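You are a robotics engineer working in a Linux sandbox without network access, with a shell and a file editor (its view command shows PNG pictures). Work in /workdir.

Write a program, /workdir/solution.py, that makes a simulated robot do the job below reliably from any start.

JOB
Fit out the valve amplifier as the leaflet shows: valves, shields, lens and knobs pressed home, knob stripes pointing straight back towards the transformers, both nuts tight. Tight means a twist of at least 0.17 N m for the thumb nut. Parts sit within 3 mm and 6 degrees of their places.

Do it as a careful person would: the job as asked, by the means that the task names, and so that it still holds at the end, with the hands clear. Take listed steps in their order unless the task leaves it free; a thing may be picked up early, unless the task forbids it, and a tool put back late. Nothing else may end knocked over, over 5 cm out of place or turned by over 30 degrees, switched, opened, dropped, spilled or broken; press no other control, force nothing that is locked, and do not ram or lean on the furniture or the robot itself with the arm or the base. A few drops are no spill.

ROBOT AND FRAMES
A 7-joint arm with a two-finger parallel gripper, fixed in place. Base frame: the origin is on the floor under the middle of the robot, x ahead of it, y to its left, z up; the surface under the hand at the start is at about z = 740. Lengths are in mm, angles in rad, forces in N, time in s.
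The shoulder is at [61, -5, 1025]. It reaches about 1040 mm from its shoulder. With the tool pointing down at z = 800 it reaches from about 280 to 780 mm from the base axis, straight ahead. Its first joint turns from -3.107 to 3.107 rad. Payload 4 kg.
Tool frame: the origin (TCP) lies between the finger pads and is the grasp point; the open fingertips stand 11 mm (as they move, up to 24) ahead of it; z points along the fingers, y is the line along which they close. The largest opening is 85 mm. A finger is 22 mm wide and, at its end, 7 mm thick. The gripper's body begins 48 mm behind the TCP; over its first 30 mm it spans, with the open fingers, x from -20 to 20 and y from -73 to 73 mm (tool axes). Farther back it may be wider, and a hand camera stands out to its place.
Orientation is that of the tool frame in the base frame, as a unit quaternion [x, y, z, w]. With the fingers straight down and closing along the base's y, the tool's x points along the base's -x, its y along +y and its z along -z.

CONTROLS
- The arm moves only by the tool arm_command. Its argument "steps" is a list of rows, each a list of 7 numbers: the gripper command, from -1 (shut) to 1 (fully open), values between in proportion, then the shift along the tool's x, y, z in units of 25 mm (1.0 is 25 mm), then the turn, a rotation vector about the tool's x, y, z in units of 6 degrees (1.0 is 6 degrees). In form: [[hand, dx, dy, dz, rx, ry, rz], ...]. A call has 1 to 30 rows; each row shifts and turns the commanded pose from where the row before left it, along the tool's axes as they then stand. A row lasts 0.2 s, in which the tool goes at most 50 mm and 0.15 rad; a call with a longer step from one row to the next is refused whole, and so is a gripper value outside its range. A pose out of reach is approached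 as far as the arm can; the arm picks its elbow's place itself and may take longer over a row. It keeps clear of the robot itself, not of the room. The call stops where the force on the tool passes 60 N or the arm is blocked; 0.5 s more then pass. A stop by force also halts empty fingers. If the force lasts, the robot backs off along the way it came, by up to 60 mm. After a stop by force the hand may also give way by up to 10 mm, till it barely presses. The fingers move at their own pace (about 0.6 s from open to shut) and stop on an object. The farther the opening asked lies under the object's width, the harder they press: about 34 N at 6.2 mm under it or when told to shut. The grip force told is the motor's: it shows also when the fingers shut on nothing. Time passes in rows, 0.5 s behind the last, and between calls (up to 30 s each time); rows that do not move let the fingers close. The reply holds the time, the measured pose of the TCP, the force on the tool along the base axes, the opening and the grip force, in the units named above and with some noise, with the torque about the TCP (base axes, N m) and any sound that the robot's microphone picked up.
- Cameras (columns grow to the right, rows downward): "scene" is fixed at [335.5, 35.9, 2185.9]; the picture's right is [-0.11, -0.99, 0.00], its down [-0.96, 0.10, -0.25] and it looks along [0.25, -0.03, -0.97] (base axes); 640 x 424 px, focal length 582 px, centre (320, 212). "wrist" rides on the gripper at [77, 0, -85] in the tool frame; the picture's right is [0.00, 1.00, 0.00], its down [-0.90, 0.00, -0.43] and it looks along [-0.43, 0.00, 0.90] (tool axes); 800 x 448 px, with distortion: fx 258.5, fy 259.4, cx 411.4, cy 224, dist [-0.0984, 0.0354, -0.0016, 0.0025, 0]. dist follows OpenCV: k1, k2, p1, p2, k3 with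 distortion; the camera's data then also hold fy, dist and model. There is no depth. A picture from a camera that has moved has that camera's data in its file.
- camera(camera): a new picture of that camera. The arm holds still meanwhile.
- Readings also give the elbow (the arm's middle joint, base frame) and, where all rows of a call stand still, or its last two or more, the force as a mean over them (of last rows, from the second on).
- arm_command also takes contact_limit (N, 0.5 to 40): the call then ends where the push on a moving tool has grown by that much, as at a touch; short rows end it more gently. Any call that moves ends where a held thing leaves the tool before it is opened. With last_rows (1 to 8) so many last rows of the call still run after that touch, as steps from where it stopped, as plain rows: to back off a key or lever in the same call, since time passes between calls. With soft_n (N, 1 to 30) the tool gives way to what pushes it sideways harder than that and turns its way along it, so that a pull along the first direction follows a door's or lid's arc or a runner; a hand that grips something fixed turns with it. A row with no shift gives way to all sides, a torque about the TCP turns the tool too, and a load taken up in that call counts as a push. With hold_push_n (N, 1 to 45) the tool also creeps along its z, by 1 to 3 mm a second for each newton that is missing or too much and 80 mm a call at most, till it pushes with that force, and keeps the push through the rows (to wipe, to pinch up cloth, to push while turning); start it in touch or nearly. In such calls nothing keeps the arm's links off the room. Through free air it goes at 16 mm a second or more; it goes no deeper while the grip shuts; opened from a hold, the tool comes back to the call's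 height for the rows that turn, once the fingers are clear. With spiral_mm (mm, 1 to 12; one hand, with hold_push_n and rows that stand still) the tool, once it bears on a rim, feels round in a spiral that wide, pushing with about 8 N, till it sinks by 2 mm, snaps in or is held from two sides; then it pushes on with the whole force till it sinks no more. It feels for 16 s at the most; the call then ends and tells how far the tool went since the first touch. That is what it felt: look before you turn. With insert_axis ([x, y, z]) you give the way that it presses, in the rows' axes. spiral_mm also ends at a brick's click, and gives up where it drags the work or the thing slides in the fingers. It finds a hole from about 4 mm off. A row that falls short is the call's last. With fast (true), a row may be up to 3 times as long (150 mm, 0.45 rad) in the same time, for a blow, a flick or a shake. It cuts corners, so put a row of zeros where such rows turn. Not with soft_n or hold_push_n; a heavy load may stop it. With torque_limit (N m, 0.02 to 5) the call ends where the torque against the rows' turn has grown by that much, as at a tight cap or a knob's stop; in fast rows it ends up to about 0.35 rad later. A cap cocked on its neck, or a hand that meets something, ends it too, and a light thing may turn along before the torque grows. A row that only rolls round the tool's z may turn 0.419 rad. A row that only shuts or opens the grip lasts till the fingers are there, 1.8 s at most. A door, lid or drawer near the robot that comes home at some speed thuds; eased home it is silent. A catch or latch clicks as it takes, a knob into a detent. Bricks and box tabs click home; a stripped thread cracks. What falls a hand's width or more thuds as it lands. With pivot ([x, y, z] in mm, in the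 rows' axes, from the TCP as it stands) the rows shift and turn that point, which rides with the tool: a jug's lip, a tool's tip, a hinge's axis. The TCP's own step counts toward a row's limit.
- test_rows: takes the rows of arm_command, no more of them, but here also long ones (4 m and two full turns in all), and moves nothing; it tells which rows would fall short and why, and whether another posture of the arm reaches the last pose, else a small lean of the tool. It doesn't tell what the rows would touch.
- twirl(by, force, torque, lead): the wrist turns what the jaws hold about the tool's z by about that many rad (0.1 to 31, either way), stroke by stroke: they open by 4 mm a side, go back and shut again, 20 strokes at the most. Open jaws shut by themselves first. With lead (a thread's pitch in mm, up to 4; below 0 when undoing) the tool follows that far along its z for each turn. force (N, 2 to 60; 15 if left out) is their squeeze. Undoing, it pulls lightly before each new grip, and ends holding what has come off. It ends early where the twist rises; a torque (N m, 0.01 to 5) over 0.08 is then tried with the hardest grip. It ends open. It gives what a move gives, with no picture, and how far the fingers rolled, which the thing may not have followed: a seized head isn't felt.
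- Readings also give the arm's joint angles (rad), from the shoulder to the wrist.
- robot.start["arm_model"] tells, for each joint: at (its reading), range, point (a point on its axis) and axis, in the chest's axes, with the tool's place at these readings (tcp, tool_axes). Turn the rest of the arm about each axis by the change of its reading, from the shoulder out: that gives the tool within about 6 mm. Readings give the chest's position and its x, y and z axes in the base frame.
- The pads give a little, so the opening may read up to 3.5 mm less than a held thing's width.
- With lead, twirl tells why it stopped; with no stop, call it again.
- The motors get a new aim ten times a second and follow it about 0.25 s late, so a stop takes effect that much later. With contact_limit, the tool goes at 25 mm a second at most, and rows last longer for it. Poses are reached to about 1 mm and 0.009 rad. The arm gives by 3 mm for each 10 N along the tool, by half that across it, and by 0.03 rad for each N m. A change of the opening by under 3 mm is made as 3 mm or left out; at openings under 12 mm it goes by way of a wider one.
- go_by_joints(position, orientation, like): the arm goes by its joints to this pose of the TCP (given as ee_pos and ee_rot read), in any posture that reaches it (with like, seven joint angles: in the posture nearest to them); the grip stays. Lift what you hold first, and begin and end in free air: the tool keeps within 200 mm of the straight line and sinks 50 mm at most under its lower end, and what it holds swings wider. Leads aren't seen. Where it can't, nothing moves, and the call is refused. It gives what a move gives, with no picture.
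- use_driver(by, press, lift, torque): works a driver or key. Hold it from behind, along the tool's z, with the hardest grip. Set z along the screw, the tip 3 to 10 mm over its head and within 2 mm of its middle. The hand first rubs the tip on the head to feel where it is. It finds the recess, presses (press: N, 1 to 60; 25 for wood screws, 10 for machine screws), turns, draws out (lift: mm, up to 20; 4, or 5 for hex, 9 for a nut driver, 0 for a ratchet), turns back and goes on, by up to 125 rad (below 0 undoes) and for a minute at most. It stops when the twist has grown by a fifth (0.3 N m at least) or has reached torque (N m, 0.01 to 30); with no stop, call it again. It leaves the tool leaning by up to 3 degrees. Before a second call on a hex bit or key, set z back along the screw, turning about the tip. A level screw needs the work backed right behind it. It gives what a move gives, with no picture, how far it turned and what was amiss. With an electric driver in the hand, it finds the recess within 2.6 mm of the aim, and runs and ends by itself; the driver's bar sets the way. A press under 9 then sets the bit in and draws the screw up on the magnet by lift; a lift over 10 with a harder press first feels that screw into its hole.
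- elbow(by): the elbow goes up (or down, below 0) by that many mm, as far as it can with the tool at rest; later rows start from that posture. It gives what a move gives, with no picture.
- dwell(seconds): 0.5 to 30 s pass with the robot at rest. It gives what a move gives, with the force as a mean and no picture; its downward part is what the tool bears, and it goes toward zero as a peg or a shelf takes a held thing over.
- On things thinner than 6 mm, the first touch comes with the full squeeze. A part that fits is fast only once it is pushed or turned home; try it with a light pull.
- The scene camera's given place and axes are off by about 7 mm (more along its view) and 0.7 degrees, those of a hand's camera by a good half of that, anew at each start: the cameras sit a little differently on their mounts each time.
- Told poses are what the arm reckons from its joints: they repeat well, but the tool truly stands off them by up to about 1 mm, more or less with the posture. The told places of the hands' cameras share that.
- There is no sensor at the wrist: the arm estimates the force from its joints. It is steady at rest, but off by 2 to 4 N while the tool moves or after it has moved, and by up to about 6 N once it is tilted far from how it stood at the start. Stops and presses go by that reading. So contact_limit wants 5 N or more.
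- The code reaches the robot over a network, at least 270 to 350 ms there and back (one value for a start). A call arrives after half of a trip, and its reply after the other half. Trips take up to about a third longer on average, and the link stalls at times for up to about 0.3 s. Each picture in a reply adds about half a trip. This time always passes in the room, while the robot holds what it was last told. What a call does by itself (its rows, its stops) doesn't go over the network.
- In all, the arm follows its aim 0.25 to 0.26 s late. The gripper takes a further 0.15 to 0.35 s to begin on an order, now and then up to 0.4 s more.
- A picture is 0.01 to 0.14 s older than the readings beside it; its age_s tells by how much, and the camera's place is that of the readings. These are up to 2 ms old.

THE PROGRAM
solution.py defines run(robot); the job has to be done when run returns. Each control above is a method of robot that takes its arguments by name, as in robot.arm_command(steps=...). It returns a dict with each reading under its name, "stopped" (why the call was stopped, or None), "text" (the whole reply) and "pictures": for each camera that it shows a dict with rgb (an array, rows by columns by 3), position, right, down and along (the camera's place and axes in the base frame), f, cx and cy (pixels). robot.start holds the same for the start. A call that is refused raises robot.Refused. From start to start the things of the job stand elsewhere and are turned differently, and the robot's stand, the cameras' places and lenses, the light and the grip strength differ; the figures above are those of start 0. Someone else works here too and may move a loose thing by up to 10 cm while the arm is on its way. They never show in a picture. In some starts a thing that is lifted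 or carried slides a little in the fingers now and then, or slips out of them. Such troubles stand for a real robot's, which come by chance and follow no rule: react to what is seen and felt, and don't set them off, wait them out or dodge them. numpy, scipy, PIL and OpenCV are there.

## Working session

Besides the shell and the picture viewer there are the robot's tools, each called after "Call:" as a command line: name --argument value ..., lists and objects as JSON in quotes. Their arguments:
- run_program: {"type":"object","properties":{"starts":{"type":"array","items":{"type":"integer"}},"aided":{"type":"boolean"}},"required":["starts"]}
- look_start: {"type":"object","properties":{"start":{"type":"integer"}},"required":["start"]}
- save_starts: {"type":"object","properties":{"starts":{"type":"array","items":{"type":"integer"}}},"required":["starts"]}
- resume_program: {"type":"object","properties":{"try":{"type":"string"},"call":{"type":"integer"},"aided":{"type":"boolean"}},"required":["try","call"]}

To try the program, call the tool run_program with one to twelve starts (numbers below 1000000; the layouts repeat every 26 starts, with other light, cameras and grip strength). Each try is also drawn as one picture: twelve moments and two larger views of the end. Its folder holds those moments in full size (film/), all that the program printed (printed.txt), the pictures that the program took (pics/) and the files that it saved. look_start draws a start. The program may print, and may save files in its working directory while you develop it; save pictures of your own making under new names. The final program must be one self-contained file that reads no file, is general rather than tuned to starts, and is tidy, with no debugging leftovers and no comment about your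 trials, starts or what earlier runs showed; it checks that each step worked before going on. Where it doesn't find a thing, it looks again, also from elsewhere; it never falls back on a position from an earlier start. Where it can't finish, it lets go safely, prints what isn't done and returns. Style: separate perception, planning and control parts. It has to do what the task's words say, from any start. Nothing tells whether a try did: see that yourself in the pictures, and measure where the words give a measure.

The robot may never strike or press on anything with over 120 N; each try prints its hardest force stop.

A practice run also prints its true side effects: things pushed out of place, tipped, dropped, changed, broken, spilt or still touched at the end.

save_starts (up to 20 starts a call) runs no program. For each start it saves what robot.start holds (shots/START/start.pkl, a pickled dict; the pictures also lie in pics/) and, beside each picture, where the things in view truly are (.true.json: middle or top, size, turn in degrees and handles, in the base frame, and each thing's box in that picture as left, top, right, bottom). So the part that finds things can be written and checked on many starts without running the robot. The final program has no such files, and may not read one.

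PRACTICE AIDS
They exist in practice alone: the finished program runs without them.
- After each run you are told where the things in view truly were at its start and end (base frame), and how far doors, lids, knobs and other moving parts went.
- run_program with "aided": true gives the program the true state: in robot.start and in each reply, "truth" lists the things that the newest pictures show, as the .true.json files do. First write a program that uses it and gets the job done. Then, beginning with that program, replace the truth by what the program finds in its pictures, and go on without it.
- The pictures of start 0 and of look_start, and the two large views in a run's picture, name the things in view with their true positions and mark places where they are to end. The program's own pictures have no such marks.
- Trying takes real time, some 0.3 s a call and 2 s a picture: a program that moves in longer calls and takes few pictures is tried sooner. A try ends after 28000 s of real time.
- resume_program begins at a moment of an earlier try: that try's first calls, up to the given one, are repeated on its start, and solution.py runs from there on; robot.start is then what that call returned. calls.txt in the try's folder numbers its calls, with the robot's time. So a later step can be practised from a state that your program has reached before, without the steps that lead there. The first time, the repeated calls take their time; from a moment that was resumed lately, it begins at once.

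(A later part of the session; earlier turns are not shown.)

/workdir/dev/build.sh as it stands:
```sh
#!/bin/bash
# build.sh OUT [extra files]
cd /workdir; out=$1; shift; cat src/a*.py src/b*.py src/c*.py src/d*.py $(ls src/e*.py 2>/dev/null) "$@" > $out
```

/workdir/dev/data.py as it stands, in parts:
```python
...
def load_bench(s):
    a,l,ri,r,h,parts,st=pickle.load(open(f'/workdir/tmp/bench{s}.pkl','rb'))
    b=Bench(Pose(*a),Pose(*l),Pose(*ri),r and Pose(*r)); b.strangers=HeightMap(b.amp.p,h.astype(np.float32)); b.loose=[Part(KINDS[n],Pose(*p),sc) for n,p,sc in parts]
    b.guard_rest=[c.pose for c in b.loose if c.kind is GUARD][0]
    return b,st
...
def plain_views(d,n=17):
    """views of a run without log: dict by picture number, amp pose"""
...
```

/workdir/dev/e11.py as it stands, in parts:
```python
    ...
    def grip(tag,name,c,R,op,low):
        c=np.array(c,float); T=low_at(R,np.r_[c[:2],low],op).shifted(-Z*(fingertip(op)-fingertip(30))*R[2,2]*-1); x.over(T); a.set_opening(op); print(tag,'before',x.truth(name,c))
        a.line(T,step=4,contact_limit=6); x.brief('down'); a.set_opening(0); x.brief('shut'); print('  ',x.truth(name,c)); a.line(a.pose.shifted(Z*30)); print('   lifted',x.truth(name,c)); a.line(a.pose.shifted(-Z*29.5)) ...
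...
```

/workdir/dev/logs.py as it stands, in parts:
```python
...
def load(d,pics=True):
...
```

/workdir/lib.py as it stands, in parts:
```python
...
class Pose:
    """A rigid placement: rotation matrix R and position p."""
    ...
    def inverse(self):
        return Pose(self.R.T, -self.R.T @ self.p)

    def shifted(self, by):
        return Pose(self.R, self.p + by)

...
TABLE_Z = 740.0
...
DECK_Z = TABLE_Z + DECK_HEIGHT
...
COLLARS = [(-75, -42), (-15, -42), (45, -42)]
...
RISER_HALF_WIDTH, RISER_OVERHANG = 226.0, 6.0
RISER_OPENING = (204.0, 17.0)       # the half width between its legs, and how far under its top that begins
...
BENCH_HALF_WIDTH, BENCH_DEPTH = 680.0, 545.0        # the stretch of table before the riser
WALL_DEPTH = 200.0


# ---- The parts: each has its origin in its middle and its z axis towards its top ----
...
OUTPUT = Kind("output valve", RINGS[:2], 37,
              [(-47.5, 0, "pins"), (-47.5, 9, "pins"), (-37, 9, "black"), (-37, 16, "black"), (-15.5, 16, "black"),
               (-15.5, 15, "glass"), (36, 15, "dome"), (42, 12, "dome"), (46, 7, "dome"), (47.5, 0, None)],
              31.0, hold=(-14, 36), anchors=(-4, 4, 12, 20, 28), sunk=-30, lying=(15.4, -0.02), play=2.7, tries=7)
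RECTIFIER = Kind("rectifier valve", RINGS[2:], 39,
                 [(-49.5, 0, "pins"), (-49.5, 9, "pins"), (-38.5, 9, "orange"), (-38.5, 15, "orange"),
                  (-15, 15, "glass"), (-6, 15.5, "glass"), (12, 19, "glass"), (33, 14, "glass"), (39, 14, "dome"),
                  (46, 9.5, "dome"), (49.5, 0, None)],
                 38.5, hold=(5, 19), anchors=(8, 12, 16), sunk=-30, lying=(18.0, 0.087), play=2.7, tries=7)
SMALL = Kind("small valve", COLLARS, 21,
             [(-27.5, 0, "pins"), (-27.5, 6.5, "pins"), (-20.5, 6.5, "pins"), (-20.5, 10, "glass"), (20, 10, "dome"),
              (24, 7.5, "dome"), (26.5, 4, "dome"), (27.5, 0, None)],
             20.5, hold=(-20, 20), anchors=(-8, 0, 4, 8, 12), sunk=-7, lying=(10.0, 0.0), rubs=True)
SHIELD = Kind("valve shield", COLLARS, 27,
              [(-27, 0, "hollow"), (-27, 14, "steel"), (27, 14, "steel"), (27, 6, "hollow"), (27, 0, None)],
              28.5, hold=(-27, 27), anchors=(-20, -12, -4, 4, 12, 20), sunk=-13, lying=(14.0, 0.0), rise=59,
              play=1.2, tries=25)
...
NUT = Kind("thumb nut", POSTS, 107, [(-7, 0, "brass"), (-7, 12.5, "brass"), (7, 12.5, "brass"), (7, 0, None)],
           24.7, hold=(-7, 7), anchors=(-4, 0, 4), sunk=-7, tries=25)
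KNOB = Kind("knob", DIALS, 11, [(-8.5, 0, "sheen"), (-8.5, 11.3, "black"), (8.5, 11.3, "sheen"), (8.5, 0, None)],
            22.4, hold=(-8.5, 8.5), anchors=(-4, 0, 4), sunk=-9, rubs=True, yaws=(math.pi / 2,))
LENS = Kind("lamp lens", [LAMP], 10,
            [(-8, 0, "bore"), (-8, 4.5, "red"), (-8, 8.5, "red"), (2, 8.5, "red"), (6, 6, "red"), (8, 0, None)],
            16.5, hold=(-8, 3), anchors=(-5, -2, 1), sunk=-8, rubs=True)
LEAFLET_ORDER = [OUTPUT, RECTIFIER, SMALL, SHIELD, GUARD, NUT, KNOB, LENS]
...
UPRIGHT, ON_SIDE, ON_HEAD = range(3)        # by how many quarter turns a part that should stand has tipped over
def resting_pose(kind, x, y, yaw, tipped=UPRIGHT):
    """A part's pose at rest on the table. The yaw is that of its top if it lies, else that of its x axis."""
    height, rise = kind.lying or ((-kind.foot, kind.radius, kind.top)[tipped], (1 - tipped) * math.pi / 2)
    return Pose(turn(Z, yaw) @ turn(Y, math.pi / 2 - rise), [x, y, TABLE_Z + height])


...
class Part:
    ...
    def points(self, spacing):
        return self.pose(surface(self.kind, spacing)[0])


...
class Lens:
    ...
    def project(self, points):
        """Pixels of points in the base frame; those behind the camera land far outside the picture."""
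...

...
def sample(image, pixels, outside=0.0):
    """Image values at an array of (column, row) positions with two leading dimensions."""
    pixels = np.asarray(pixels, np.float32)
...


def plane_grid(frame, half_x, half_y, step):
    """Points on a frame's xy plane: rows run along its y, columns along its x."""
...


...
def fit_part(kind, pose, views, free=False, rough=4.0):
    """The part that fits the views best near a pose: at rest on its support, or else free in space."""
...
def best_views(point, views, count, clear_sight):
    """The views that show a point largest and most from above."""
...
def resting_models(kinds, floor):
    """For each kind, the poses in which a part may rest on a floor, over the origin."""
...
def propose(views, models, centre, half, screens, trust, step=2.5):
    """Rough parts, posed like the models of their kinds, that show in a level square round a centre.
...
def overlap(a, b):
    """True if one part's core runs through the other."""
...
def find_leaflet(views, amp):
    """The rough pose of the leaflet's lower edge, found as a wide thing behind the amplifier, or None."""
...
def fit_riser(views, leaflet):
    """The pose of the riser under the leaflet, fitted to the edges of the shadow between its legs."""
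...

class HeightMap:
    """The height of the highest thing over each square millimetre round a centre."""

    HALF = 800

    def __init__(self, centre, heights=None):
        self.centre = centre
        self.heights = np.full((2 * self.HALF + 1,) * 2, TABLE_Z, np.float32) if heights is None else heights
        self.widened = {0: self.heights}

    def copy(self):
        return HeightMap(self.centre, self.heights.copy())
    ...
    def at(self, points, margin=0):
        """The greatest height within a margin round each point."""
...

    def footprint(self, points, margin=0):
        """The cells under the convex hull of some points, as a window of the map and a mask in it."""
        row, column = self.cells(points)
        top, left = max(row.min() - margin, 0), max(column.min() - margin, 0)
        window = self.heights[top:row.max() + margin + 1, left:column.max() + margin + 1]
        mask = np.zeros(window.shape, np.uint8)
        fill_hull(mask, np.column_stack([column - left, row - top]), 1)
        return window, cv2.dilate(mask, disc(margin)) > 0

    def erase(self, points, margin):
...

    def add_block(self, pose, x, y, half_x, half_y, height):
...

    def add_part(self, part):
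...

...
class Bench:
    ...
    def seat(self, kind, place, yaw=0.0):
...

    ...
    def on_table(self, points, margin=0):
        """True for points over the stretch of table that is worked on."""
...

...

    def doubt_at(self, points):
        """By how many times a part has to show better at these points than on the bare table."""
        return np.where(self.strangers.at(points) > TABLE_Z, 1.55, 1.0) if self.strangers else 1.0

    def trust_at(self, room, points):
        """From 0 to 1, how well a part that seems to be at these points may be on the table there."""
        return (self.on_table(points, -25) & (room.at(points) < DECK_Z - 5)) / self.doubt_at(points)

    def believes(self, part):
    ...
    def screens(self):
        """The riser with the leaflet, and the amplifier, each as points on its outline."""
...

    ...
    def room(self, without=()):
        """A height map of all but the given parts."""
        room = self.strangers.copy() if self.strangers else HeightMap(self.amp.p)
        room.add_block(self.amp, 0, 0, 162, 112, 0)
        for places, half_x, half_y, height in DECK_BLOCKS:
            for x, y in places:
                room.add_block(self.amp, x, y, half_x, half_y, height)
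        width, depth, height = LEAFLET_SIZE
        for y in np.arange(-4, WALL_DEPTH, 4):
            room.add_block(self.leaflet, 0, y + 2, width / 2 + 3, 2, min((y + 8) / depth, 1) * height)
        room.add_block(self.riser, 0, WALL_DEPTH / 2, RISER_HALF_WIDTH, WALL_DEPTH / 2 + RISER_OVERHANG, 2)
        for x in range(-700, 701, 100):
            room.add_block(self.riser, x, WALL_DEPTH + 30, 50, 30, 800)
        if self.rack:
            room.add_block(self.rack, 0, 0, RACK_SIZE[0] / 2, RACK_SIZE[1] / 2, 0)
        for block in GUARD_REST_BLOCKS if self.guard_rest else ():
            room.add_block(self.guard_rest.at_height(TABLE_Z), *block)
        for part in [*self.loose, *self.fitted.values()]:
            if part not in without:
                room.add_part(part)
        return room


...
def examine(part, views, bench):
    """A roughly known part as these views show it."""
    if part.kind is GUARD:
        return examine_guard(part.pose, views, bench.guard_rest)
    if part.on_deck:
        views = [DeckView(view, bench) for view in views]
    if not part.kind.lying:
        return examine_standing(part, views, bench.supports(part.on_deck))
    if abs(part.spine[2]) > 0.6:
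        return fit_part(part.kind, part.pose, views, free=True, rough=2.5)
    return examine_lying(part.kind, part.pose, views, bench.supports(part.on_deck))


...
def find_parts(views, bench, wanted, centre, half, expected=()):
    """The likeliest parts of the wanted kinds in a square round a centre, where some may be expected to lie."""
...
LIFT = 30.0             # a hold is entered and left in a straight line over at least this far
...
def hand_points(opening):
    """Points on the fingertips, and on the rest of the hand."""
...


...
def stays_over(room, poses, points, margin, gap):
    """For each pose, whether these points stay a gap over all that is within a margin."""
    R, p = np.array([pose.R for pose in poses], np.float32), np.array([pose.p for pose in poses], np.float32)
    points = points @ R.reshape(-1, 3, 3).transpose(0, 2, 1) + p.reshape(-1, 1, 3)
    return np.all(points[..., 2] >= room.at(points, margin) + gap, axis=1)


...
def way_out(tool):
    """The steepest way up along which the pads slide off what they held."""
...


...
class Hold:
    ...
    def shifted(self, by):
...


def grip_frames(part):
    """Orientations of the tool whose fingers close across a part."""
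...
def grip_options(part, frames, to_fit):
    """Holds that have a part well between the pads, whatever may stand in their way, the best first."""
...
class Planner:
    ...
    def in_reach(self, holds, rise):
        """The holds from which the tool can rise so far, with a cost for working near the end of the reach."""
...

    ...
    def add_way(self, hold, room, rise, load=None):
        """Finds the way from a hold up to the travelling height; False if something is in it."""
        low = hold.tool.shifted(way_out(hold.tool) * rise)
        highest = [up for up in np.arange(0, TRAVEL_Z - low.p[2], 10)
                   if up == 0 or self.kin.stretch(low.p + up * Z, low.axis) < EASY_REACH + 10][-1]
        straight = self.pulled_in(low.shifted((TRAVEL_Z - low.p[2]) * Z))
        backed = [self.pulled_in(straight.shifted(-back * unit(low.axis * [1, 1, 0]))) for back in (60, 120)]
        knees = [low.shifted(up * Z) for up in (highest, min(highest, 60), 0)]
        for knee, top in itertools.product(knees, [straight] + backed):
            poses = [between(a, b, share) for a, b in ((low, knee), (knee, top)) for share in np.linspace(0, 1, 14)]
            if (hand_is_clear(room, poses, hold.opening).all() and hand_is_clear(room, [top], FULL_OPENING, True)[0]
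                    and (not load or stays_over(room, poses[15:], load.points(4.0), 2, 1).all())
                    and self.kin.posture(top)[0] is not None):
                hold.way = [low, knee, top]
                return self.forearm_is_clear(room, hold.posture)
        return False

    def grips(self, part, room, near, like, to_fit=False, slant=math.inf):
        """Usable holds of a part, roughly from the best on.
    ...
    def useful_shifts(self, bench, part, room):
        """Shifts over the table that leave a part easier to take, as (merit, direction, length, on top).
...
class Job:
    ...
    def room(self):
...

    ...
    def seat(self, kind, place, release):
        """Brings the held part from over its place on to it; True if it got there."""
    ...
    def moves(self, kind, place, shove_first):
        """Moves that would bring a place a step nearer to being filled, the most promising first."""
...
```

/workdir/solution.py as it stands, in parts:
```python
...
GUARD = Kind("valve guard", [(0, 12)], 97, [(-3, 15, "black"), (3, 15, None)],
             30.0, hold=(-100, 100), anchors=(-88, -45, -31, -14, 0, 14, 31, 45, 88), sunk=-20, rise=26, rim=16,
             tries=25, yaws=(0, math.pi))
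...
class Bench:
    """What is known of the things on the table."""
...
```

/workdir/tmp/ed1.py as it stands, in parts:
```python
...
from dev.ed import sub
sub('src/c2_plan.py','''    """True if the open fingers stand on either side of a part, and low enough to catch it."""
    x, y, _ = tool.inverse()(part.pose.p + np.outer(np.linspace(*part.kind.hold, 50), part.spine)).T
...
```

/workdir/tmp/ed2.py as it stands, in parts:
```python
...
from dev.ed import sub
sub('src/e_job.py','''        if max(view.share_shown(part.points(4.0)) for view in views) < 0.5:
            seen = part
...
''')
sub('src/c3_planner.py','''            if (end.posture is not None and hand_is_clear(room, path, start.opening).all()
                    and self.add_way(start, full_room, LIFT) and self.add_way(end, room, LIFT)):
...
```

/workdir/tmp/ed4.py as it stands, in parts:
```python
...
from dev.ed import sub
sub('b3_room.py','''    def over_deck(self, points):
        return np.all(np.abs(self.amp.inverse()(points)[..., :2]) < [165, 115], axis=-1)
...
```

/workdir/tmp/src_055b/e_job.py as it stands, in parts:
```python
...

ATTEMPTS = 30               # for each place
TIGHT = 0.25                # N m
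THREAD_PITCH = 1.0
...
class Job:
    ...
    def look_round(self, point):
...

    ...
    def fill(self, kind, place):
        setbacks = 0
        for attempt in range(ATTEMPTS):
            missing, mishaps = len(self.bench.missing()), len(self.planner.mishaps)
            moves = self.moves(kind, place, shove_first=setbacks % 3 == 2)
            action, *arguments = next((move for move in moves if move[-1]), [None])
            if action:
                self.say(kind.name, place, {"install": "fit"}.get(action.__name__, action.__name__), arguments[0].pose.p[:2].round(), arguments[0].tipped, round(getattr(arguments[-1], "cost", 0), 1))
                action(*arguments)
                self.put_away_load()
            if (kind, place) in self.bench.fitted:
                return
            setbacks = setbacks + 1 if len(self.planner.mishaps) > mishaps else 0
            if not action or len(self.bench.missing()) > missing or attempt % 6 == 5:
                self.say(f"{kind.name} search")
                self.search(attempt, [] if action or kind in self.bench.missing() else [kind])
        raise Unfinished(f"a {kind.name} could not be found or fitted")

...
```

```bash
cd /workdir; export OMP_NUM_THREADS=1; cat > tmp/ed5.py <<'E'
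import sys; sys.path.insert(0,'/workdir')
from dev.ed import sub
sub('b3_room.py','''        return fit_part(part.kind, part.pose, views, free=True, rough=2.5)''','''        return fit_part(part.kind, part.pose, views, free=not part.on_deck, rough=2.5)''')
sub('b3_room.py','''        self.widened = {0: self.heights}
''','''        self.widened = {0: self.heights}
        self.bridge = None      # the riser's pose, if the hand may reach in under it
''')
sub('b3_room.py','''class HeightMap:
''','''def under_riser(riser, points, margin=0):
    """True for points in the first stretch of the hollow between the riser's legs, or just before it."""
    (half, drop), (x, y, z) = RISER_OPENING, np.moveaxis(riser.inverse()(points), -1, 0)
    return (np.abs(x) < half - 2 - margin) & (y > -12 - margin) & (y < 60) & (z < -drop - 2 - margin)


class HeightMap:
''')
sub('b3_room.py','''    def footprint(self, points, margin=0):''','''    def is_free(self, points, margin, gap):
        """True for points that are a gap over all that is within a margin, or in the hollow of the bridge."""
        free = points[..., 2] >= self.at(points, margin) + gap
        if self.bridge:
            free |= under_riser(self.bridge, points, margin) & (points[..., 2] >= TABLE_Z + gap)
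        return free

    def footprint(self, points, margin=0):''')
sub('b3_room.py','''        return (self.on_table(points, -25) & (room.at(points) < DECK_Z - 5)) / self.doubt_at(points)
''','''        free = (room.at(points) < DECK_Z - 5) | under_riser(self.riser, points)
        return (self.on_table(points, -25) & free) / self.doubt_at(points)
''')
sub('b3_room.py','''            if part not in without:
                room.add_part(part)
''','''            if part not in without:
                room.add_part(part)
        room.bridge = self.riser if any(under_riser(self.riser, part.pose.p) for part in self.loose) else None
''')
sub('c2_plan.py','''    return np.all(points[..., 2] >= room.at(points, margin) + gap, axis=1)''','''    return room.is_free(points, margin, gap).all(axis=1)''')
sub('c3_planner.py','''        knees = [low.shifted(up * Z) for up in (highest, min(highest, 60), 0)]
''','''        knees = [low.shifted(up * Z) for up in (highest, min(highest, 60), 0)]
        knees += [low.shifted(way_out(low) * back) for back in (40, 80) if room.bridge]
''')
sub('c3_planner.py','''stays_over(room, poses[15:], load.points(4.0), 2, 1).all())''','''stays_over(room, poses[0 if room.bridge else 15:], load.points(4.0), 2, 1).all())''')
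E
python tmp/ed5.py; dev/build.sh lib.py; cat > tmp/q2.py <<'E'
import sys; sys.path.insert(0,'/workdir')
from dev.data import *
import time
b,st=load_bench('w1027'); V,amp=plain_views('runs/055_start1027',20)
for kind in LEAFLET_ORDER[:5]:
    for place in kind.places:
        b.loose.remove(next(p for p in b.loose if p.kind is kind)); b.fitted[kind,place]=Part(kind,b.seat(kind,place))
b.loose=[p for p in b.loose if p.kind is not NUT]; b.fitted[NUT,NUT.places[0]]=Part(NUT,b.seat(NUT,NUT.places[0]))
W=[V[c] for c in V.calls if 768<=c<=795]
print(b.strangers.at(np.array([783,-91,747.])))
f=find_parts(W,b,[NUT,SHIELD,SMALL,OUTPUT,KNOB,LENS,RECTIFIER],b.amp.p,760); print([(p.kind.name,p.pose.p,p.score,p.tipped) for p in f])
b.loose+=f or [Part(NUT,resting_pose(NUT,783,-91,0,ON_HEAD))]; job=Job(type('R',(),{'start':st})); job.bench=b; t=time.time(); inv=b.riser.inverse()
for m in job.moves(NUT,NUT.places[1],False):
    p=m[-1]; print(m[0].__name__,round(time.time()-t,1),p and ((p.start.cost,inv.R@p.start.tool.axis,inv(p.start.tool.p),inv.R@(p.end.tool.p-p.start.tool.p)) if m[0].__name__=='shove' else (p.grip.cost,p.release.cost,inv.R@p.grip.tool.axis,inv.R@p.grip.tool.R[:,0],p.load.pose.p,[inv(w.p) for w in p.grip.way])))
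E
python tmp/q2.py
```

```text
740.0
[('thumb nut', array([782.77, -90.99, 747.  ]), np.float64(0.8297371730557475), 2)]
shove 1.1 None
install 1.1 None
fetch 1.1 None
```

```bash
cd /workdir; export OMP_NUM_THREADS=1; cat >> tmp/q2.py <<'E'
part=f[0]; pl=job.planner; room=b.room(without=[part]); print(room.bridge is not None, inv(b.amp.p))
fr=list(grip_frames(part)); op=grip_options(part,fr,False); re=pl.in_reach(op,LIFT); print(len(fr),len(op),len(re))
tools=[h.tool for h in re]; tips,rest=hand_points(25)
print('tips',stays_over(room,tools,tips,2,1.4).sum(),'rest',stays_over(room,tools,rest,8,4).sum(),stays_over(room,tools,rest,3,2).sum(),stays_over(room,tools,rest,0,0).sum())
G=list(itertools.islice(pl.grips(part,room,job.arm.joints,None),200)); print(len(G),sum(pl.add_way(g,room,LIFT) for g in G))
for g in G[:5]: print(g.cost,inv.R@g.tool.axis,inv.R@g.tool.R[:,0])
print(list(pl.useful_shifts(b,part,room))[:5])
E
python tmp/q2.py
```

```text
740.0
[('thumb nut', array([782.77, -90.99, 747.  ]), np.float64(0.8297371730557475), 2)]
shove 1.1 None
install 1.1 None
fetch 1.1 None
True [  44.73 -277.8   -57.82]
950 4804 2084
tips 2084 rest 0 14 50
0 0
[]
```

```bash
cd /workdir; export OMP_NUM_THREADS=1; cat >> tmp/q2.py <<'E'
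ok=stays_over(room,tools,rest,3,2)
for h in list(itertools.compress(re,ok))[:14]:
    P=h.tool(rest); bad=~room.is_free(P,8,4); print((inv.R@h.tool.axis).round(2),(inv.R@h.tool.R[:,0]).round(2),bad.sum(),inv(P[bad]).mean(0).round(),rest[bad].mean(0).round())
for h in op:
    a=inv.R@h.tool.axis
    if a[2]>-.45 and abs(a[0]+.65)<.08 and a[1]>0 and h.tool.R[2,0]>0:
        P=h.tool(rest); bad=~room.is_free(P,8,4); print('*',a.round(2),bad.sum(),inv(P[bad]).mean(0).round(),rest[bad].mean(0).round(),len(pl.in_reach([h],LIFT)))
E
python tmp/q2.py | tail -32
```

```text
shove 1.0 None
install 1.0 None
fetch 1.0 None
True [  44.73 -277.8   -57.82]
950 4804 2084
tips 2084 rest 0 14 50
0 0
[]
[-0.25  0.66 -0.71] [-0.25  0.66  0.71] 4 [126.  -3.   6.] [ 52.  39. -74.]
[-0.45  0.65 -0.61] [-0.35  0.5   0.79] 9 [148. -88. -19.] [ -12.    1. -122.]
[-0.25  0.66 -0.71] [-0.25  0.66  0.71] 5 [124.  -5.  -1.] [ 46.  37. -71.]
[-0.65  0.57 -0.5 ] [-0.38  0.33  0.87] 10 [175. -19. -35.] [  8.  43. -89.]
[-0.25  0.66 -0.71] [-0.25  0.66  0.71] 1 [96.  5. 38.] [ 90.  14. -82.]
[-0.45  0.65 -0.61] [-0.35  0.5   0.79] 8 [151. -83. -15.] [  -8.    7. -125.]
[-0.25  0.66 -0.71] [-0.25  0.66  0.71] 2 [161. -13. -24.] [ 14.  68. -66.]
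[-0.45  0.65 -0.61] [-0.35  0.5   0.79] 8 [156. -52. -13.] [   6.   29. -104.]
[ 0.46  0.65 -0.61] [0.35 0.5  0.79] 7 [  7. -26. -25.] [ 11. -42. -79.]
[-0.33  0.62 -0.71] [-0.33  0.62  0.71] 7 [147.  -9. -17.] [ 26.  52. -68.]
[ 0.33  0.62 -0.71] [0.33 0.62 0.71] 12 [ 26. -63.  -4.] [   5.  -16. -108.]
[-0.58  0.64 -0.5 ] [-0.33  0.37  0.87] 6 [157. -66. -39.] [  -7.    9. -101.]
[-0.25  0.66 -0.71] [-0.25  0.66  0.71] 17 [121.  -4.   1.] [ 45.  34. -74.]
[-0.7   0.61 -0.38] [-0.29  0.25  0.92] 10 [169. -63. -77.] [ -30.    7. -103.]
* [-0.7   0.61 -0.38] 16 [173. -65. -73.] [-24.   8. -99.] 1
* [-0.62  0.69 -0.38] 19 [ 144. -115.  -77.] [ -34.  -33. -112.] 1
* [-0.7   0.61 -0.38] 17 [172. -61. -72.] [-21.   9. -94.] 1
* [-0.62  0.69 -0.38] 23 [ 143. -117.  -76.] [ -32.  -35. -111.] 1
* [-0.7   0.61 -0.38] 13 [171. -59. -75.] [-26.  10. -98.] 1
* [-0.62  0.69 -0.38] 18 [ 148. -115.  -77.] [ -36.  -30. -119.] 1
* [-0.62  0.69 -0.38] 15 [ 138. -124.  -66.] [ -28.  -44. -118.] 1
* [-0.7   0.61 -0.38] 12 [177. -53. -57.] [ -11.   19. -100.] 1
* [-0.62  0.69 -0.38] 15 [ 148. -111.  -77.] [ -38.  -28. -121.] 1
* [-0.7   0.61 -0.38] 10 [169. -63. -77.] [ -30.    7. -103.] 1
```

```bash
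cd /workdir; export OMP_NUM_THREADS=1; python - <<'E'
import re
src=open('tmp/ed5.py').read()
from dev.ed import sub as real
calls=[]
exec(src.replace('from dev.ed import sub',''),{'sub':lambda *a:calls.append(a)})
for p,a,b in reversed(calls[1:]): real(p,b,a)
E
diff -r tmp/src_055 src | grep -c bridge; dev/build.sh lib.py; cat > tmp/q6.py <<'E'
import sys; sys.path.insert(0,'/workdir')
from dev.data import *
b,st=load_bench('w1030'); V,amp=plain_views('runs/055_start1030'); inv=b.riser.inverse()
b.loose=[p for p in b.loose if p.kind not in (OUTPUT,RECTIFIER,SMALL)]
room=b.room(); trust=lambda p:b.on_table(p,-25)*(inv(p)[...,0]<-300)*1.0
def cover(p): return [int(b.strangers.at(p+12*s)>TABLE_Z) for s in (0*X,X,-X,Y,-Y)]
for lo,hi,c,half in ((358,363,[560,176],200),(367,394,b.amp.p,760),(409,435,b.amp.p,760),(450,477,b.amp.p,760),(890,910,b.amp.p,760)):
    W=[V[n] for n in V.calls if lo<=n<=hi]; print(lo,len(W))
    for p in propose(W,resting_models([SMALL,KNOB,SHIELD,OUTPUT],TABLE_Z),[*c[:2],754],half,b.screens(),trust):
        near=best_views(p.pose.p,W,4,room.clear_sight); e=examine(p,near,b)
        if e.score>.42 and not any(overlap(e,o) for o in b.loose): print('  ',e.kind.name,len(near),round(float(e.score),2),e.pose.p.round(),inv(e.pose.p).round(),cover(e.pose.p),room.at(e.pose.p))
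    V.clear()
W=[V[n] for n in (394,477,1422)]
g=plane_grid(b.riser@Pose(np.eye(3),[-700,-50,0]),300,260,1.0)
cv2.imwrite('tmp/a.png',np.hstack([np.ascontiguousarray(sample(v.rgb,v.lens.project(g))[::-1,:,::-1]) for v in W[1:]]+[cv2.applyColorMap(((room.at(g)-740)*1.6).clip(0,255).astype(np.uint8)[::-1],cv2.COLORMAP_TURBO)]))
E
python tmp/q6.py
```

```text
0
358 3
   small valve 2 0.6 [545. 175. 750.] [-534. -232. -100.] [1, 1, 0, 1, 0] 800.0
   small valve 2 0.57 [614. 295. 750.] [-654. -162. -100.] [1, 1, 1, 1, 1] 840.0
   small valve 2 0.49 [620. 202. 750.] [-561. -156. -100.] [1, 1, 1, 1, 1] 870.0
   knob 2 0.49 [618. 282. 748.] [-641. -158. -102.] [1, 1, 1, 1, 1] 850.0
   knob 1 0.53 [559. 175. 748.] [-534. -217. -102.] [1, 0, 1, 1, 0] 800.0
   knob 2 0.53 [522. 285. 751.] [-644. -254.  -99.] [1, 1, 1, 1, 1] 850.0
   knob 2 0.44 [534. 175. 748.] [-534. -242. -102.] [0, 1, 0, 1, 0] 740.0
   knob 2 0.45 [615. 310. 748.] [-669. -161. -102.] [1, 1, 1, 1, 1] 820.0
   knob 1 0.51 [553. 286. 751.] [-645. -223.  -99.] [1, 1, 1, 1, 1] 830.0
   valve shield 2 0.64 [623. 202. 754.] [-561. -153.  -96.] [1, 1, 1, 1, 1] 870.0
   output valve 1 0.44 [619. 303. 755.] [-662. -157.  -95.] [1, 1, 1, 1, 1] 830.0
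   output valve 1 0.48 [646. 291. 755.] [-650. -130.  -95.] [1, 1, 1, 1, 1] 840.0
367 14
   small valve 4 0.55 [545. 173. 750.] [-532. -231. -100.] [1, 1, 0, 1, 0] 800.0
   small valve 2 0.48 [651. 182. 750.] [-541. -125. -100.] [1, 0, 1, 1, 0] 860.0
   small valve 1 0.43 [520. 320. 750.] [-679. -256. -100.] [1, 1, 1, 0, 1] 820.0
   small valve 1 0.56 [614. 294. 750.] [-653. -162. -100.] [1, 1, 1, 1, 1] 840.0
   small valve 2 0.42 [816. 259. 750.] [-618.   40. -100.] [0, 0, 0, 0, 0] 740.0
   knob 4 0.52 [559. 174. 748.] [-533. -217. -102.] [1, 0, 1, 1, 0] 800.0
   knob 2 0.5 [559. 292. 748.] [-651. -217. -102.] [1, 1, 1, 1, 1] 820.0
   knob 2 0.49 [617. 283. 748.] [-642. -159. -102.] [1, 1, 1, 1, 1] 850.0
   knob 2 0.52 [522. 287. 748.] [-646. -254. -102.] [1, 1, 1, 1, 1] 850.0
   knob 1 0.53 [552. 285. 751.] [-644. -224.  -99.] [1, 1, 1, 1, 1] 830.0
   valve shield 1 0.55 [625. 217. 754.] [-576. -151.  -96.] [1, 1, 1, 1, 1] 860.0
   valve shield 2 0.58 [624. 208. 754.] [-567. -152.  -96.] [1, 1, 1, 1, 1] 860.0
   output valve 1 0.5 [524. 311. 755.] [-670. -252.  -95.] [1, 1, 1, 1, 1] 830.0
409 14
   small valve 4 0.54 [545. 173. 750.] [-532. -231. -100.] [1, 1, 0, 1, 0] 800.0
   small valve 1 0.49 [520. 300. 750.] [-659. -256. -100.] [1, 1, 1, 1, 1] 840.0
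   small valve 1 0.55 [614. 296. 750.] [-655. -162. -100.] [1, 1, 1, 1, 1] 840.0
   small valve 2 0.46 [935. 261. 750.] [-620.  159. -100.] [0, 0, 0, 0, 0] 740.0
   knob 4 0.53 [559. 174. 748.] [-533. -217. -102.] [1, 0, 1, 1, 0] 800.0
   knob 1 0.5 [615. 279. 751.] [-638. -161.  -99.] [1, 1, 1, 1, 1] 850.0
   knob 1 0.51 [553. 285. 751.] [-644. -223.  -99.] [1, 1, 1, 1, 1] 830.0
   knob 3 0.5 [521. 287. 748.] [-647. -255. -102.] [1, 1, 1, 1, 1] 850.0
   valve shield 3 0.62 [623. 205. 754.] [-564. -153.  -96.] [1, 1, 1, 1, 1] 870.0
   output valve 1 0.5 [619. 299. 755.] [-658. -157.  -95.] [1, 1, 1, 1, 1] 840.0
450 14
   small valve 4 0.56 [545. 173. 750.] [-532. -231. -100.] [1, 1, 0, 1, 0] 800.0
   small valve 2 0.48 [519. 299. 750.] [-658. -257. -100.] [1, 1, 1, 1, 1] 840.0
   knob 4 0.51 [522. 287. 748.] [-646. -254. -102.] [1, 1, 1, 1, 1] 850.0
   knob 3 0.48 [558. 288. 751.] [-647. -218.  -99.] [1, 1, 1, 1, 1] 820.0
   knob 4 0.52 [559. 174. 748.] [-533. -217. -102.] [1, 0, 1, 1, 0] 800.0
   valve shield 3 0.59 [623. 205. 754.] [-564. -153.  -96.] [1, 1, 1, 1, 1] 870.0
   valve shield 3 0.5 [637. 205. 754.] [-564. -139.  -96.] [1, 1, 1, 1, 1] 870.0
   output valve 2 0.44 [521. 313. 755.] [-672. -255.  -95.] [1, 1, 1, 1, 1] 830.0
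890 11
   small valve 3 0.5 [802. 262. 750.] [-621.   26. -100.] [0, 0, 0, 0, 0] 740.0
   small valve 3 0.5 [801. 262. 750.] [-621.   25. -100.] [0, 0, 0, 0, 0] 740.0
   small valve 2 0.45 [943. 262. 750.] [-620.  167. -100.] [0, 0, 0, 0, 0] 740.0
   small valve 3 0.42 [916. 260. 750.] [-619.  140. -100.] [0, 0, 0, 0, 0] 740.0
   knob 3 0.44 [666. 197. 748.] [-556. -110. -102.] [0, 0, 1, 0, 0] 740.0
   knob 2 0.46 [588. -51. 766.] [-308. -188.  -84.] [0, 0, 0, 0, 0] 758.0
   knob 2 0.43 [589.   8. 766.] [-368. -187.  -84.] [0, 0, 0, 0, 0] 758.0
   knob 1 0.51 [561. 173. 748.] [-532. -215. -102.] [1, 0, 1, 1, 0] 800.0
   knob 1 0.43 [558. 296. 748.] [-655. -218. -102.] [1, 1, 1, 1, 1] 820.0
   valve shield 2 0.48 [639. 219. 754.] [-578. -137.  -96.] [1, 0, 1, 1, 1] 860.0
   valve shield 1 0.53 [625. 195. 754.] [-554. -151.  -96.] [1, 1, 1, 1, 1] 870.0
   valve shield 2 0.55 [625. 218. 754.] [-577. -151.  -96.] [1, 1, 1, 1, 1] 860.0
```

View /workdir/tmp/a.png

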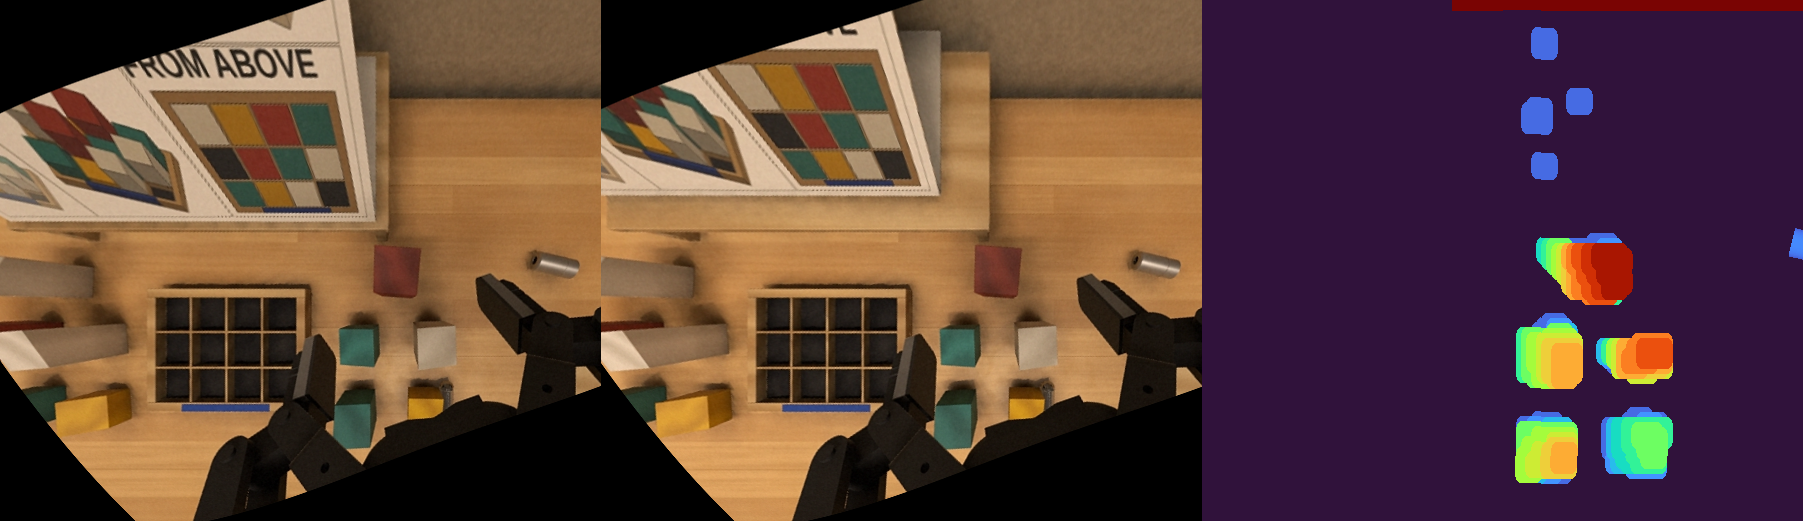

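```bash
cd /workdir; export OMP_NUM_THREADS=1; cat > tmp/q7.py <<'E'
import sys; sys.path.insert(0,'/workdir')
from dev.data import *
ims=[]
for s in (1024,1025,1026,1027,1028,1029,1031,1008,1010,1012,1016,1020):
    import glob
    d=glob.glob(f'runs/05*_start{s}')[0]; V,amp=plain_views(d,19); W=[V[c] for c in V.calls[:20]]
    lf=find_leaflet(W,amp); ri=fit_riser(W,lf); g=plane_grid(ri@Pose(np.eye(3),[-620,0,0]),130,130,1.0)
    v=min(W,key=lambda v:np.linalg.norm(v.lens.pose.p-ri([-620,-50,200]))); im=np.ascontiguousarray(sample(v.rgb,v.lens.project(g))[::-1,:,::-1])
    cv2.line(im,(130,0),(130,260),(0,255,0)); cv2.line(im,(0,130),(260,130),(0,255,0)); ims.append(im)
cv2.imwrite('tmp/a.png',np.vstack([np.hstack(ims[:6]),np.hstack(ims[6:])]))
E
time python tmp/q7.py
```

```text
real	1m3.739s
user	1m1.267s
sys	0m2.773s
```

View /workdir/tmp/a.png

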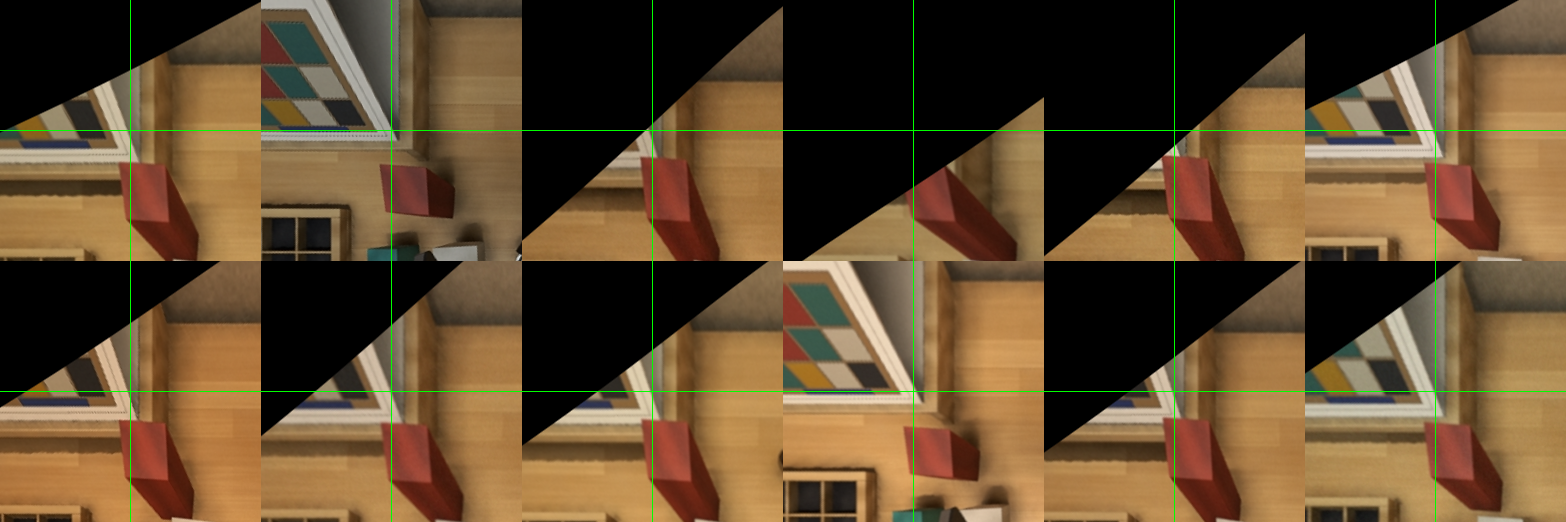

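```bash
cd /workdir; export OMP_NUM_THREADS=1; cat > tmp/ed6.py <<'E'
import sys; sys.path.insert(0,'/workdir')
from dev.ed import sub
sub('a2_things.py','''WALL_DEPTH = 200.0
''','''WALL_DEPTH = 200.0
NEXT_RISER = Pose(np.eye(3), [-822, -45, 0])        # that of the workplace to the left, at its nearest
''')
sub('b3_room.py','''        for y in np.arange(-4, WALL_DEPTH, 4):
            room.add_block(self.leaflet, 0, y + 2, width / 2 + 3, 2, min((y + 8) / depth, 1) * height)
        room.add_block(self.riser, 0, WALL_DEPTH / 2, RISER_HALF_WIDTH, WALL_DEPTH / 2 + RISER_OVERHANG, 2)
''','''        for riser, leaflet in ((self.riser, self.leaflet), [self.riser @ NEXT_RISER] * 2):
            for y in np.arange(-4, WALL_DEPTH + 44, 4):
                room.add_block(leaflet, 0, y + 2, width / 2 + 3, 2, min((y + 8) / depth, 1) * height)
            room.add_block(riser, 0, WALL_DEPTH / 2, RISER_HALF_WIDTH, WALL_DEPTH / 2 + RISER_OVERHANG, 2)
''')
sub('b3_room.py','''        room.add_block(self.amp, 0, 0, 162, 112, 0)
''','''        for part in self.loose:
            room.erase(part.points(4.0), 2)
        room.add_block(self.amp, 0, 0, 162, 112, 0)
''')
sub('b3_room.py','''        return np.where(self.strangers.at(points) > TABLE_Z, 1.55, 1.0) if self.strangers else 1.0
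''','''        if not self.strangers:
            return 1.0
        return np.where(self.beside_stranger(points), 1.15, np.where(self.strangers.at(points) > TABLE_Z, 1.55, 1.0))
''')
sub('b3_room.py','''    def doubt_at(self, points):''','''    def beside_stranger(self, points):
        """True for points in the margin by which a stranger is mapped wider than it is."""
        if not self.strangers:
            return False
        here, *around = (self.strangers.at(points + 10 * side) > TABLE_Z for side in (0, X, -X, Y, -Y))
        return here & ~np.all(around, axis=0)

    def doubt_at(self, points):''')
sub('b3_room.py','''        return (self.on_table(points, -25) & (room.at(points) < DECK_Z - 5)) / self.doubt_at(points)
''','''        free = (room.at(points) < DECK_Z - 5) | self.beside_stranger(points)
        return (self.on_table(points, -25) & free) / self.doubt_at(points)
''')
E
python tmp/ed6.py; dev/build.sh lib.py; cat > tmp/q6.py <<'E'
import sys; sys.path.insert(0,'/workdir')
from dev.data import *
import time
b,st=load_bench('w1030'); V,amp=plain_views('runs/055_start1030'); inv=b.riser.inverse()
b.loose=[p for p in b.loose if p.kind not in (OUTPUT,RECTIFIER,SMALL)]
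job=Job(type('R',(),{'start':st})); job.bench=b
for lo,hi,c,half in ((290,295,[580,176],200),(313,318,[580,176],200),(335,341,[580,176],200),(358,363,[560,176],200),(367,394,b.amp.p,760),(890,910,b.amp.p,760)):
    W=[V[n] for n in V.calls if lo<=n<=hi]; t=time.time()
    f=find_parts(W,b,[SMALL,SMALL,KNOB,SHIELD,OUTPUT],c,half); print(lo,[(e.kind.name,round(float(e.score),2),inv(e.pose.p).round(),(inv.R@e.spine).round(2)) for e in f],round(time.time()-t))
    f=[p for p in f if p.kind is SMALL][:1]
    if f and lo<400:
        b.loose+=f
        m=next((m for m in job.moves(SMALL,COLLARS[0],False) if m[-1]),None); p=m and m[-1]
        print('    ',m and m[0].__name__,round(time.time()-t,1),p and ((p.on_top,p.start.opening,p.start.cost,inv.R@p.start.tool.axis,inv(p.start.tool([0,0,22])),inv.R@(p.end.tool.p-p.start.tool.p)) if m[0].__name__=='shove' else (p.grip.cost,p.release.cost,inv.R@p.grip.tool.axis,p.grip.opening,p.load.pose.p)))
        b.loose.remove(f[0])
    V.clear()
E
python tmp/q6.py
```

```text
290 [('small valve', 0.68, array([-529., -212., -100.]), array([-0.01,  1.  ,  0.  ]))] 2
     shove 9.1 (True, 80, np.float64(1.1976841074364155), array([-0.49,  0.1 , -0.87]), array([-573.83, -203.23,  -74.24]), array([33.  ,  0.32,  0.  ]))
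313 [('small valve', 0.8, array([-521., -213., -100.]), array([0.07, 1.  , 0.  ]))] 2
     shove 4.5 (False, 0, np.float64(2.227109619237293), array([-0.67, -0.22, -0.71]), array([-516.78, -166.33,  -94.58]), array([  -9.67, -143.68,    0.  ]))
335 [('small valve', 0.81, array([-518., -214., -100.]), array([ 0.07,  1.  , -0.  ]))] 2
     shove 4.5 (False, 0, np.float64(1.4674808624502464), array([-0.5 , -0.02, -0.87]), array([-513.65, -167.66,  -97.76]), array([ -10.16, -143.64,    0.  ]))
358 [('small valve', 0.6, array([-534., -232., -100.]), array([-0.04,  1.  ,  0.  ]))] 2
     shove 7.8 (True, 0, np.float64(3.709790774944374), array([-0.77,  0.52, -0.37]), array([-535.71, -230.23,  -78.8 ]), array([32.98,  1.25,  0.  ]))
367 [('small valve', 0.55, array([-532., -231., -100.]), array([-0.01,  1.  ,  0.  ]))] 4
     shove 10.4 (True, 0, np.float64(4.085487676646955), array([-0.7 ,  0.6 , -0.37]), array([-533.55, -229.25,  -78.8 ]), array([33.  ,  0.35,  0.  ]))
890 [('small valve', 0.63, array([ 694.,  -95., -100.]), array([0.18, 0.98, 0.  ])), ('small valve', 0.53, array([-530., -230., -100.]), array([0.11, 0.99, 0.  ])), ('output valve', 0.48, array([ 701., -285.,  -95.]), array([ 0.09, -1.  , -0.02])), ('knob', 0.46, array([-308., -188.,  -84.]), array([0., 0., 1.]))] 4
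```

```bash
cd /workdir; export OMP_NUM_THREADS=1; cat dev/wrap.py | head -60; cat > tmp/ed7.py <<'E'
import sys; sys.path.insert(0,'/workdir')
from dev.ed import sub
sub('e_job.py','''ATTEMPTS = 30               # for each place
''','''ATTEMPTS, VAIN_SEARCHES = 30, 5         # for each place
''')
sub('e_job.py','''        setbacks = 0
        for attempt''','''        setbacks = idle = 0
        for attempt''')
sub('e_job.py','''            setbacks = setbacks + 1 if len(self.planner.mishaps) > mishaps else 0
''','''            setbacks = setbacks + 1 if len(self.planner.mishaps) > mishaps else 0
            idle = 0 if action else idle + 1
            if idle > VAIN_SEARCHES:
                break
''')
E
python tmp/ed7.py
cat > tmp/mk_resume.py <<'E'
import sys; sys.path.insert(0,'/workdir')
import pickle,zlib,base64
blob=base64.b64encode(zlib.compress(pickle.dumps((pickle.load(open('tmp/benchw1030.pkl','rb')),pickle.load(open('runs/055_start1030/cal.pkl','rb'))[2])))).decode()
open('dev/res1030.py','w').write('''
import pickle as _p, zlib as _z, base64 as _b
(_a,_l,_ri,_r,_h,_parts,_st),_corr=_p.loads(_z.decompress(_b.b64decode("%s")))
_kin=Kinematics
Kinematics=lambda start:_kin(_st)
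def _work(self):
    K={k.name:k for k in LEAFLET_ORDER}
    b=self.bench=Bench(Pose(*_a),Pose(*_l),Pose(*_ri),Pose(*_r)); b.strangers=HeightMap(b.amp.p,_h.astype(np.float32)); self.correction=_corr
    b.loose=[Part(K[n],Pose(*p),sc) for n,p,sc in _parts if K[n] not in (OUTPUT,RECTIFIER,SMALL)]
    b.guard_rest=[c.pose for c in b.loose if c.kind is GUARD][0]
    for kind in (OUTPUT,RECTIFIER,SMALL):
        for place in kind.places:
            if place!=COLLARS[0]: b.fitted[kind,place]=Part(kind,b.seat(kind,place))
    self.look_round(np.array([550,175,750.]))
    self.fill(SMALL,COLLARS[0])
Job.work=_work
DEV_LIMIT=900
''' % blob)
E
python tmp/mk_resume.py; cat dev/build.sh; dev/build.sh solution.py dev/res1030.py dev/wrap.py; grep -n "DEV_LIMIT" solution.py | cut -c1-120; sed -n 314,317p runs/055_start1030/calls.txt
```

```text
# ---- development wrapper: logs every call so that a try can be replayed ----
import pickle as _pickle, time as _time


class _Logged:
    def __init__(self, robot):
        self._robot, self.Refused, self.start = robot, robot.Refused, robot.start
        self._file = open("log.pkl", "wb")
        self._n = 0
        self._save("start", {}, robot.start)

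    def _save(self, name, args, reply):
        if isinstance(reply, dict) and reply.get("pictures"):
            reply = dict(reply, pictures={c: dict(p, rgb=None) for c, p in reply["pictures"].items()})
        _pickle.dump((self._n, name, args, reply), self._file)
        self._file.flush()

    def __getattr__(self, name):
        def call(**args):
            self._n += 1
            try:
                reply = getattr(self._robot, name)(**args)
            except self.Refused as refusal:
                self._save(name, args, str(refusal))
                raise
            self._save(name, args, reply)
            if isinstance(reply, dict) and reply.get("time_s", 0) > globals().get("DEV_LIMIT", 4200):
                raise SystemExit("dev time limit")
            return reply
        return call


_plain_run = run


def run(robot):
    try:
        _plain_run(_Logged(robot))
    except SystemExit as e:
        print(e)
    import resource
    open("say.txt", "a").write("peak MB %d\n" % (resource.getrusage(resource.RUSAGE_SELF).ru_maxrss / 1024))


import builtins as _b, traceback as _tb
_LOG = [None]


def _say(self, *words):
    with open("say.txt", "a") as f:
        _b.print(getattr(self.arm.robot, "_n", 0), *words, file=f)


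if "Job" in globals():
    Job.say = _say
    Arm.say = lambda self, *w: _say(type("J", (), {"arm": self})(), *w)
#!/bin/bash
# build.sh OUT [extra files]
cd /workdir; out=$1; shift; cat src/a*.py src/b*.py src/c*.py src/d*.py $(ls src/e*.py 2>/dev/null) "$@" > $out
2553:DEV_LIMIT=900
2582:            if isinstance(reply, dict) and reply.get("time_s", 0) > globals().get("DEV_LIMIT", 4200):
314 732.8 s go_by_joints
315 737.2 s go_by_joints
316 737.6 s camera
317 744.2 s go_by_joints
```

```bash
cd /workdir; sed -i 's/^DEV_LIMIT=900/DEV_LIMIT=1300/' dev/res1030.py; dev/build.sh solution.py dev/res1030.py dev/wrap.py; export OMP_NUM_THREADS=1; cat tmp/dry.sh; (bash tmp/dry.sh > tmp/dry_056.txt 2>&1 &)
```

```text
cd /workdir; dev/build.sh lib.py && export OMP_NUM_THREADS=1 OPENBLAS_NUM_THREADS=1 && (timeout 570 python tmp/p1.py 0 1 2 3 4 5 6 7 8 9 10 11 12 > tmp/o1.txt 2>&1 & timeout 570 python tmp/p1.py 13 14 15 16 17 18 19 20 21 22 23 24 25 > tmp/o2.txt 2>&1; wait; cat tmp/o1.txt tmp/o2.txt)
```

Call:
resume_program --try "055_start1030" --call 316 --aided true

```text
start 1030: the program ran to its end; ended at 1308 s after 201 calls; force stops 0; side effects: amp valve2 is still touched; picture: runs/056_start1030/film.png
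truly, at the start (base frame, mm): valve amplifier middle [625.0, -360.0, 821.0], turned -90.0 degrees; valve guard middle [694.0, -689.0, 757.0], turned -116.0 degrees; small valve middle [673.0, -118.0, 750.0], turned -67.0 degrees; small valve middle [763.0, -110.0, 750.0], turned 126.0 degrees; small valve middle [638.0, 123.0, 750.0], turned 166.0 degrees; output valve middle [581.0, 96.0, 755.0], turned -106.0 degrees; output valve middle [439.0, -390.0, 755.0], turned 76.0 degrees; rectifier valve middle [716.0, 103.0, 758.0], turned -84.0 degrees; valve shield middle [738.0, 25.0, 754.0], turned 76.0 degrees; valve shield middle [400.0, -15.0, 754.0], turned 32.0 degrees; valve shield middle [459.0, -226.0, 754.0], turned -74.0 degrees; amplifier knob middle [560.0, -569.0, 748.0], turned 134.0 degrees; amplifier knob middle [485.0, -560.0, 748.0], turned -129.0 degrees; amplifier knob middle [468.0, -668.0, 748.0], turned -109.0 degrees; amplifier knob middle [403.0, -758.0, 748.0], turned 93.0 degrees; lamp lens middle [565.0, -700.0, 748.0], turned -137.0 degrees
truly, at the end (base frame, mm): valve amplifier middle [625.0, -360.0, 821.0], turned -90.0 degrees; valve guard middle [694.0, -689.0, 757.0], turned -116.0 degrees; small valve middle [581.0, -405.0, 817.0], turned 128.0 degrees; small valve middle [584.0, -345.0, 813.0], turned 100.0 degrees; small valve middle [401.0, 200.0, 779.0], turned -150.0 degrees; output valve middle [637.0, -360.0, 829.0], turned 106.0 degrees; output valve middle [638.0, -298.0, 829.0], turned 93.0 degrees; rectifier valve middle [638.0, -422.0, 835.0], turned 56.0 degrees; valve shield middle [738.0, 25.0, 754.0], turned 76.0 degrees; valve shield middle [400.0, -15.0, 754.0], turned 32.0 degrees; valve shield middle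 [459.0, -226.0, 754.0], turned -74.0 degrees; amplifier knob middle [560.0, -569.0, 748.0], turned 134.0 degrees; amplifier knob middle [485.0, -560.0, 748.0], turned -129.0 degrees; amplifier knob middle [468.0, -668.0, 748.0], turned -109.0 degrees; amplifier knob middle [403.0, -758.0, 748.0], turned 93.0 degrees; lamp lens middle [565.0, -700.0, 748.0], turned -137.0 degrees
dev time limit
```

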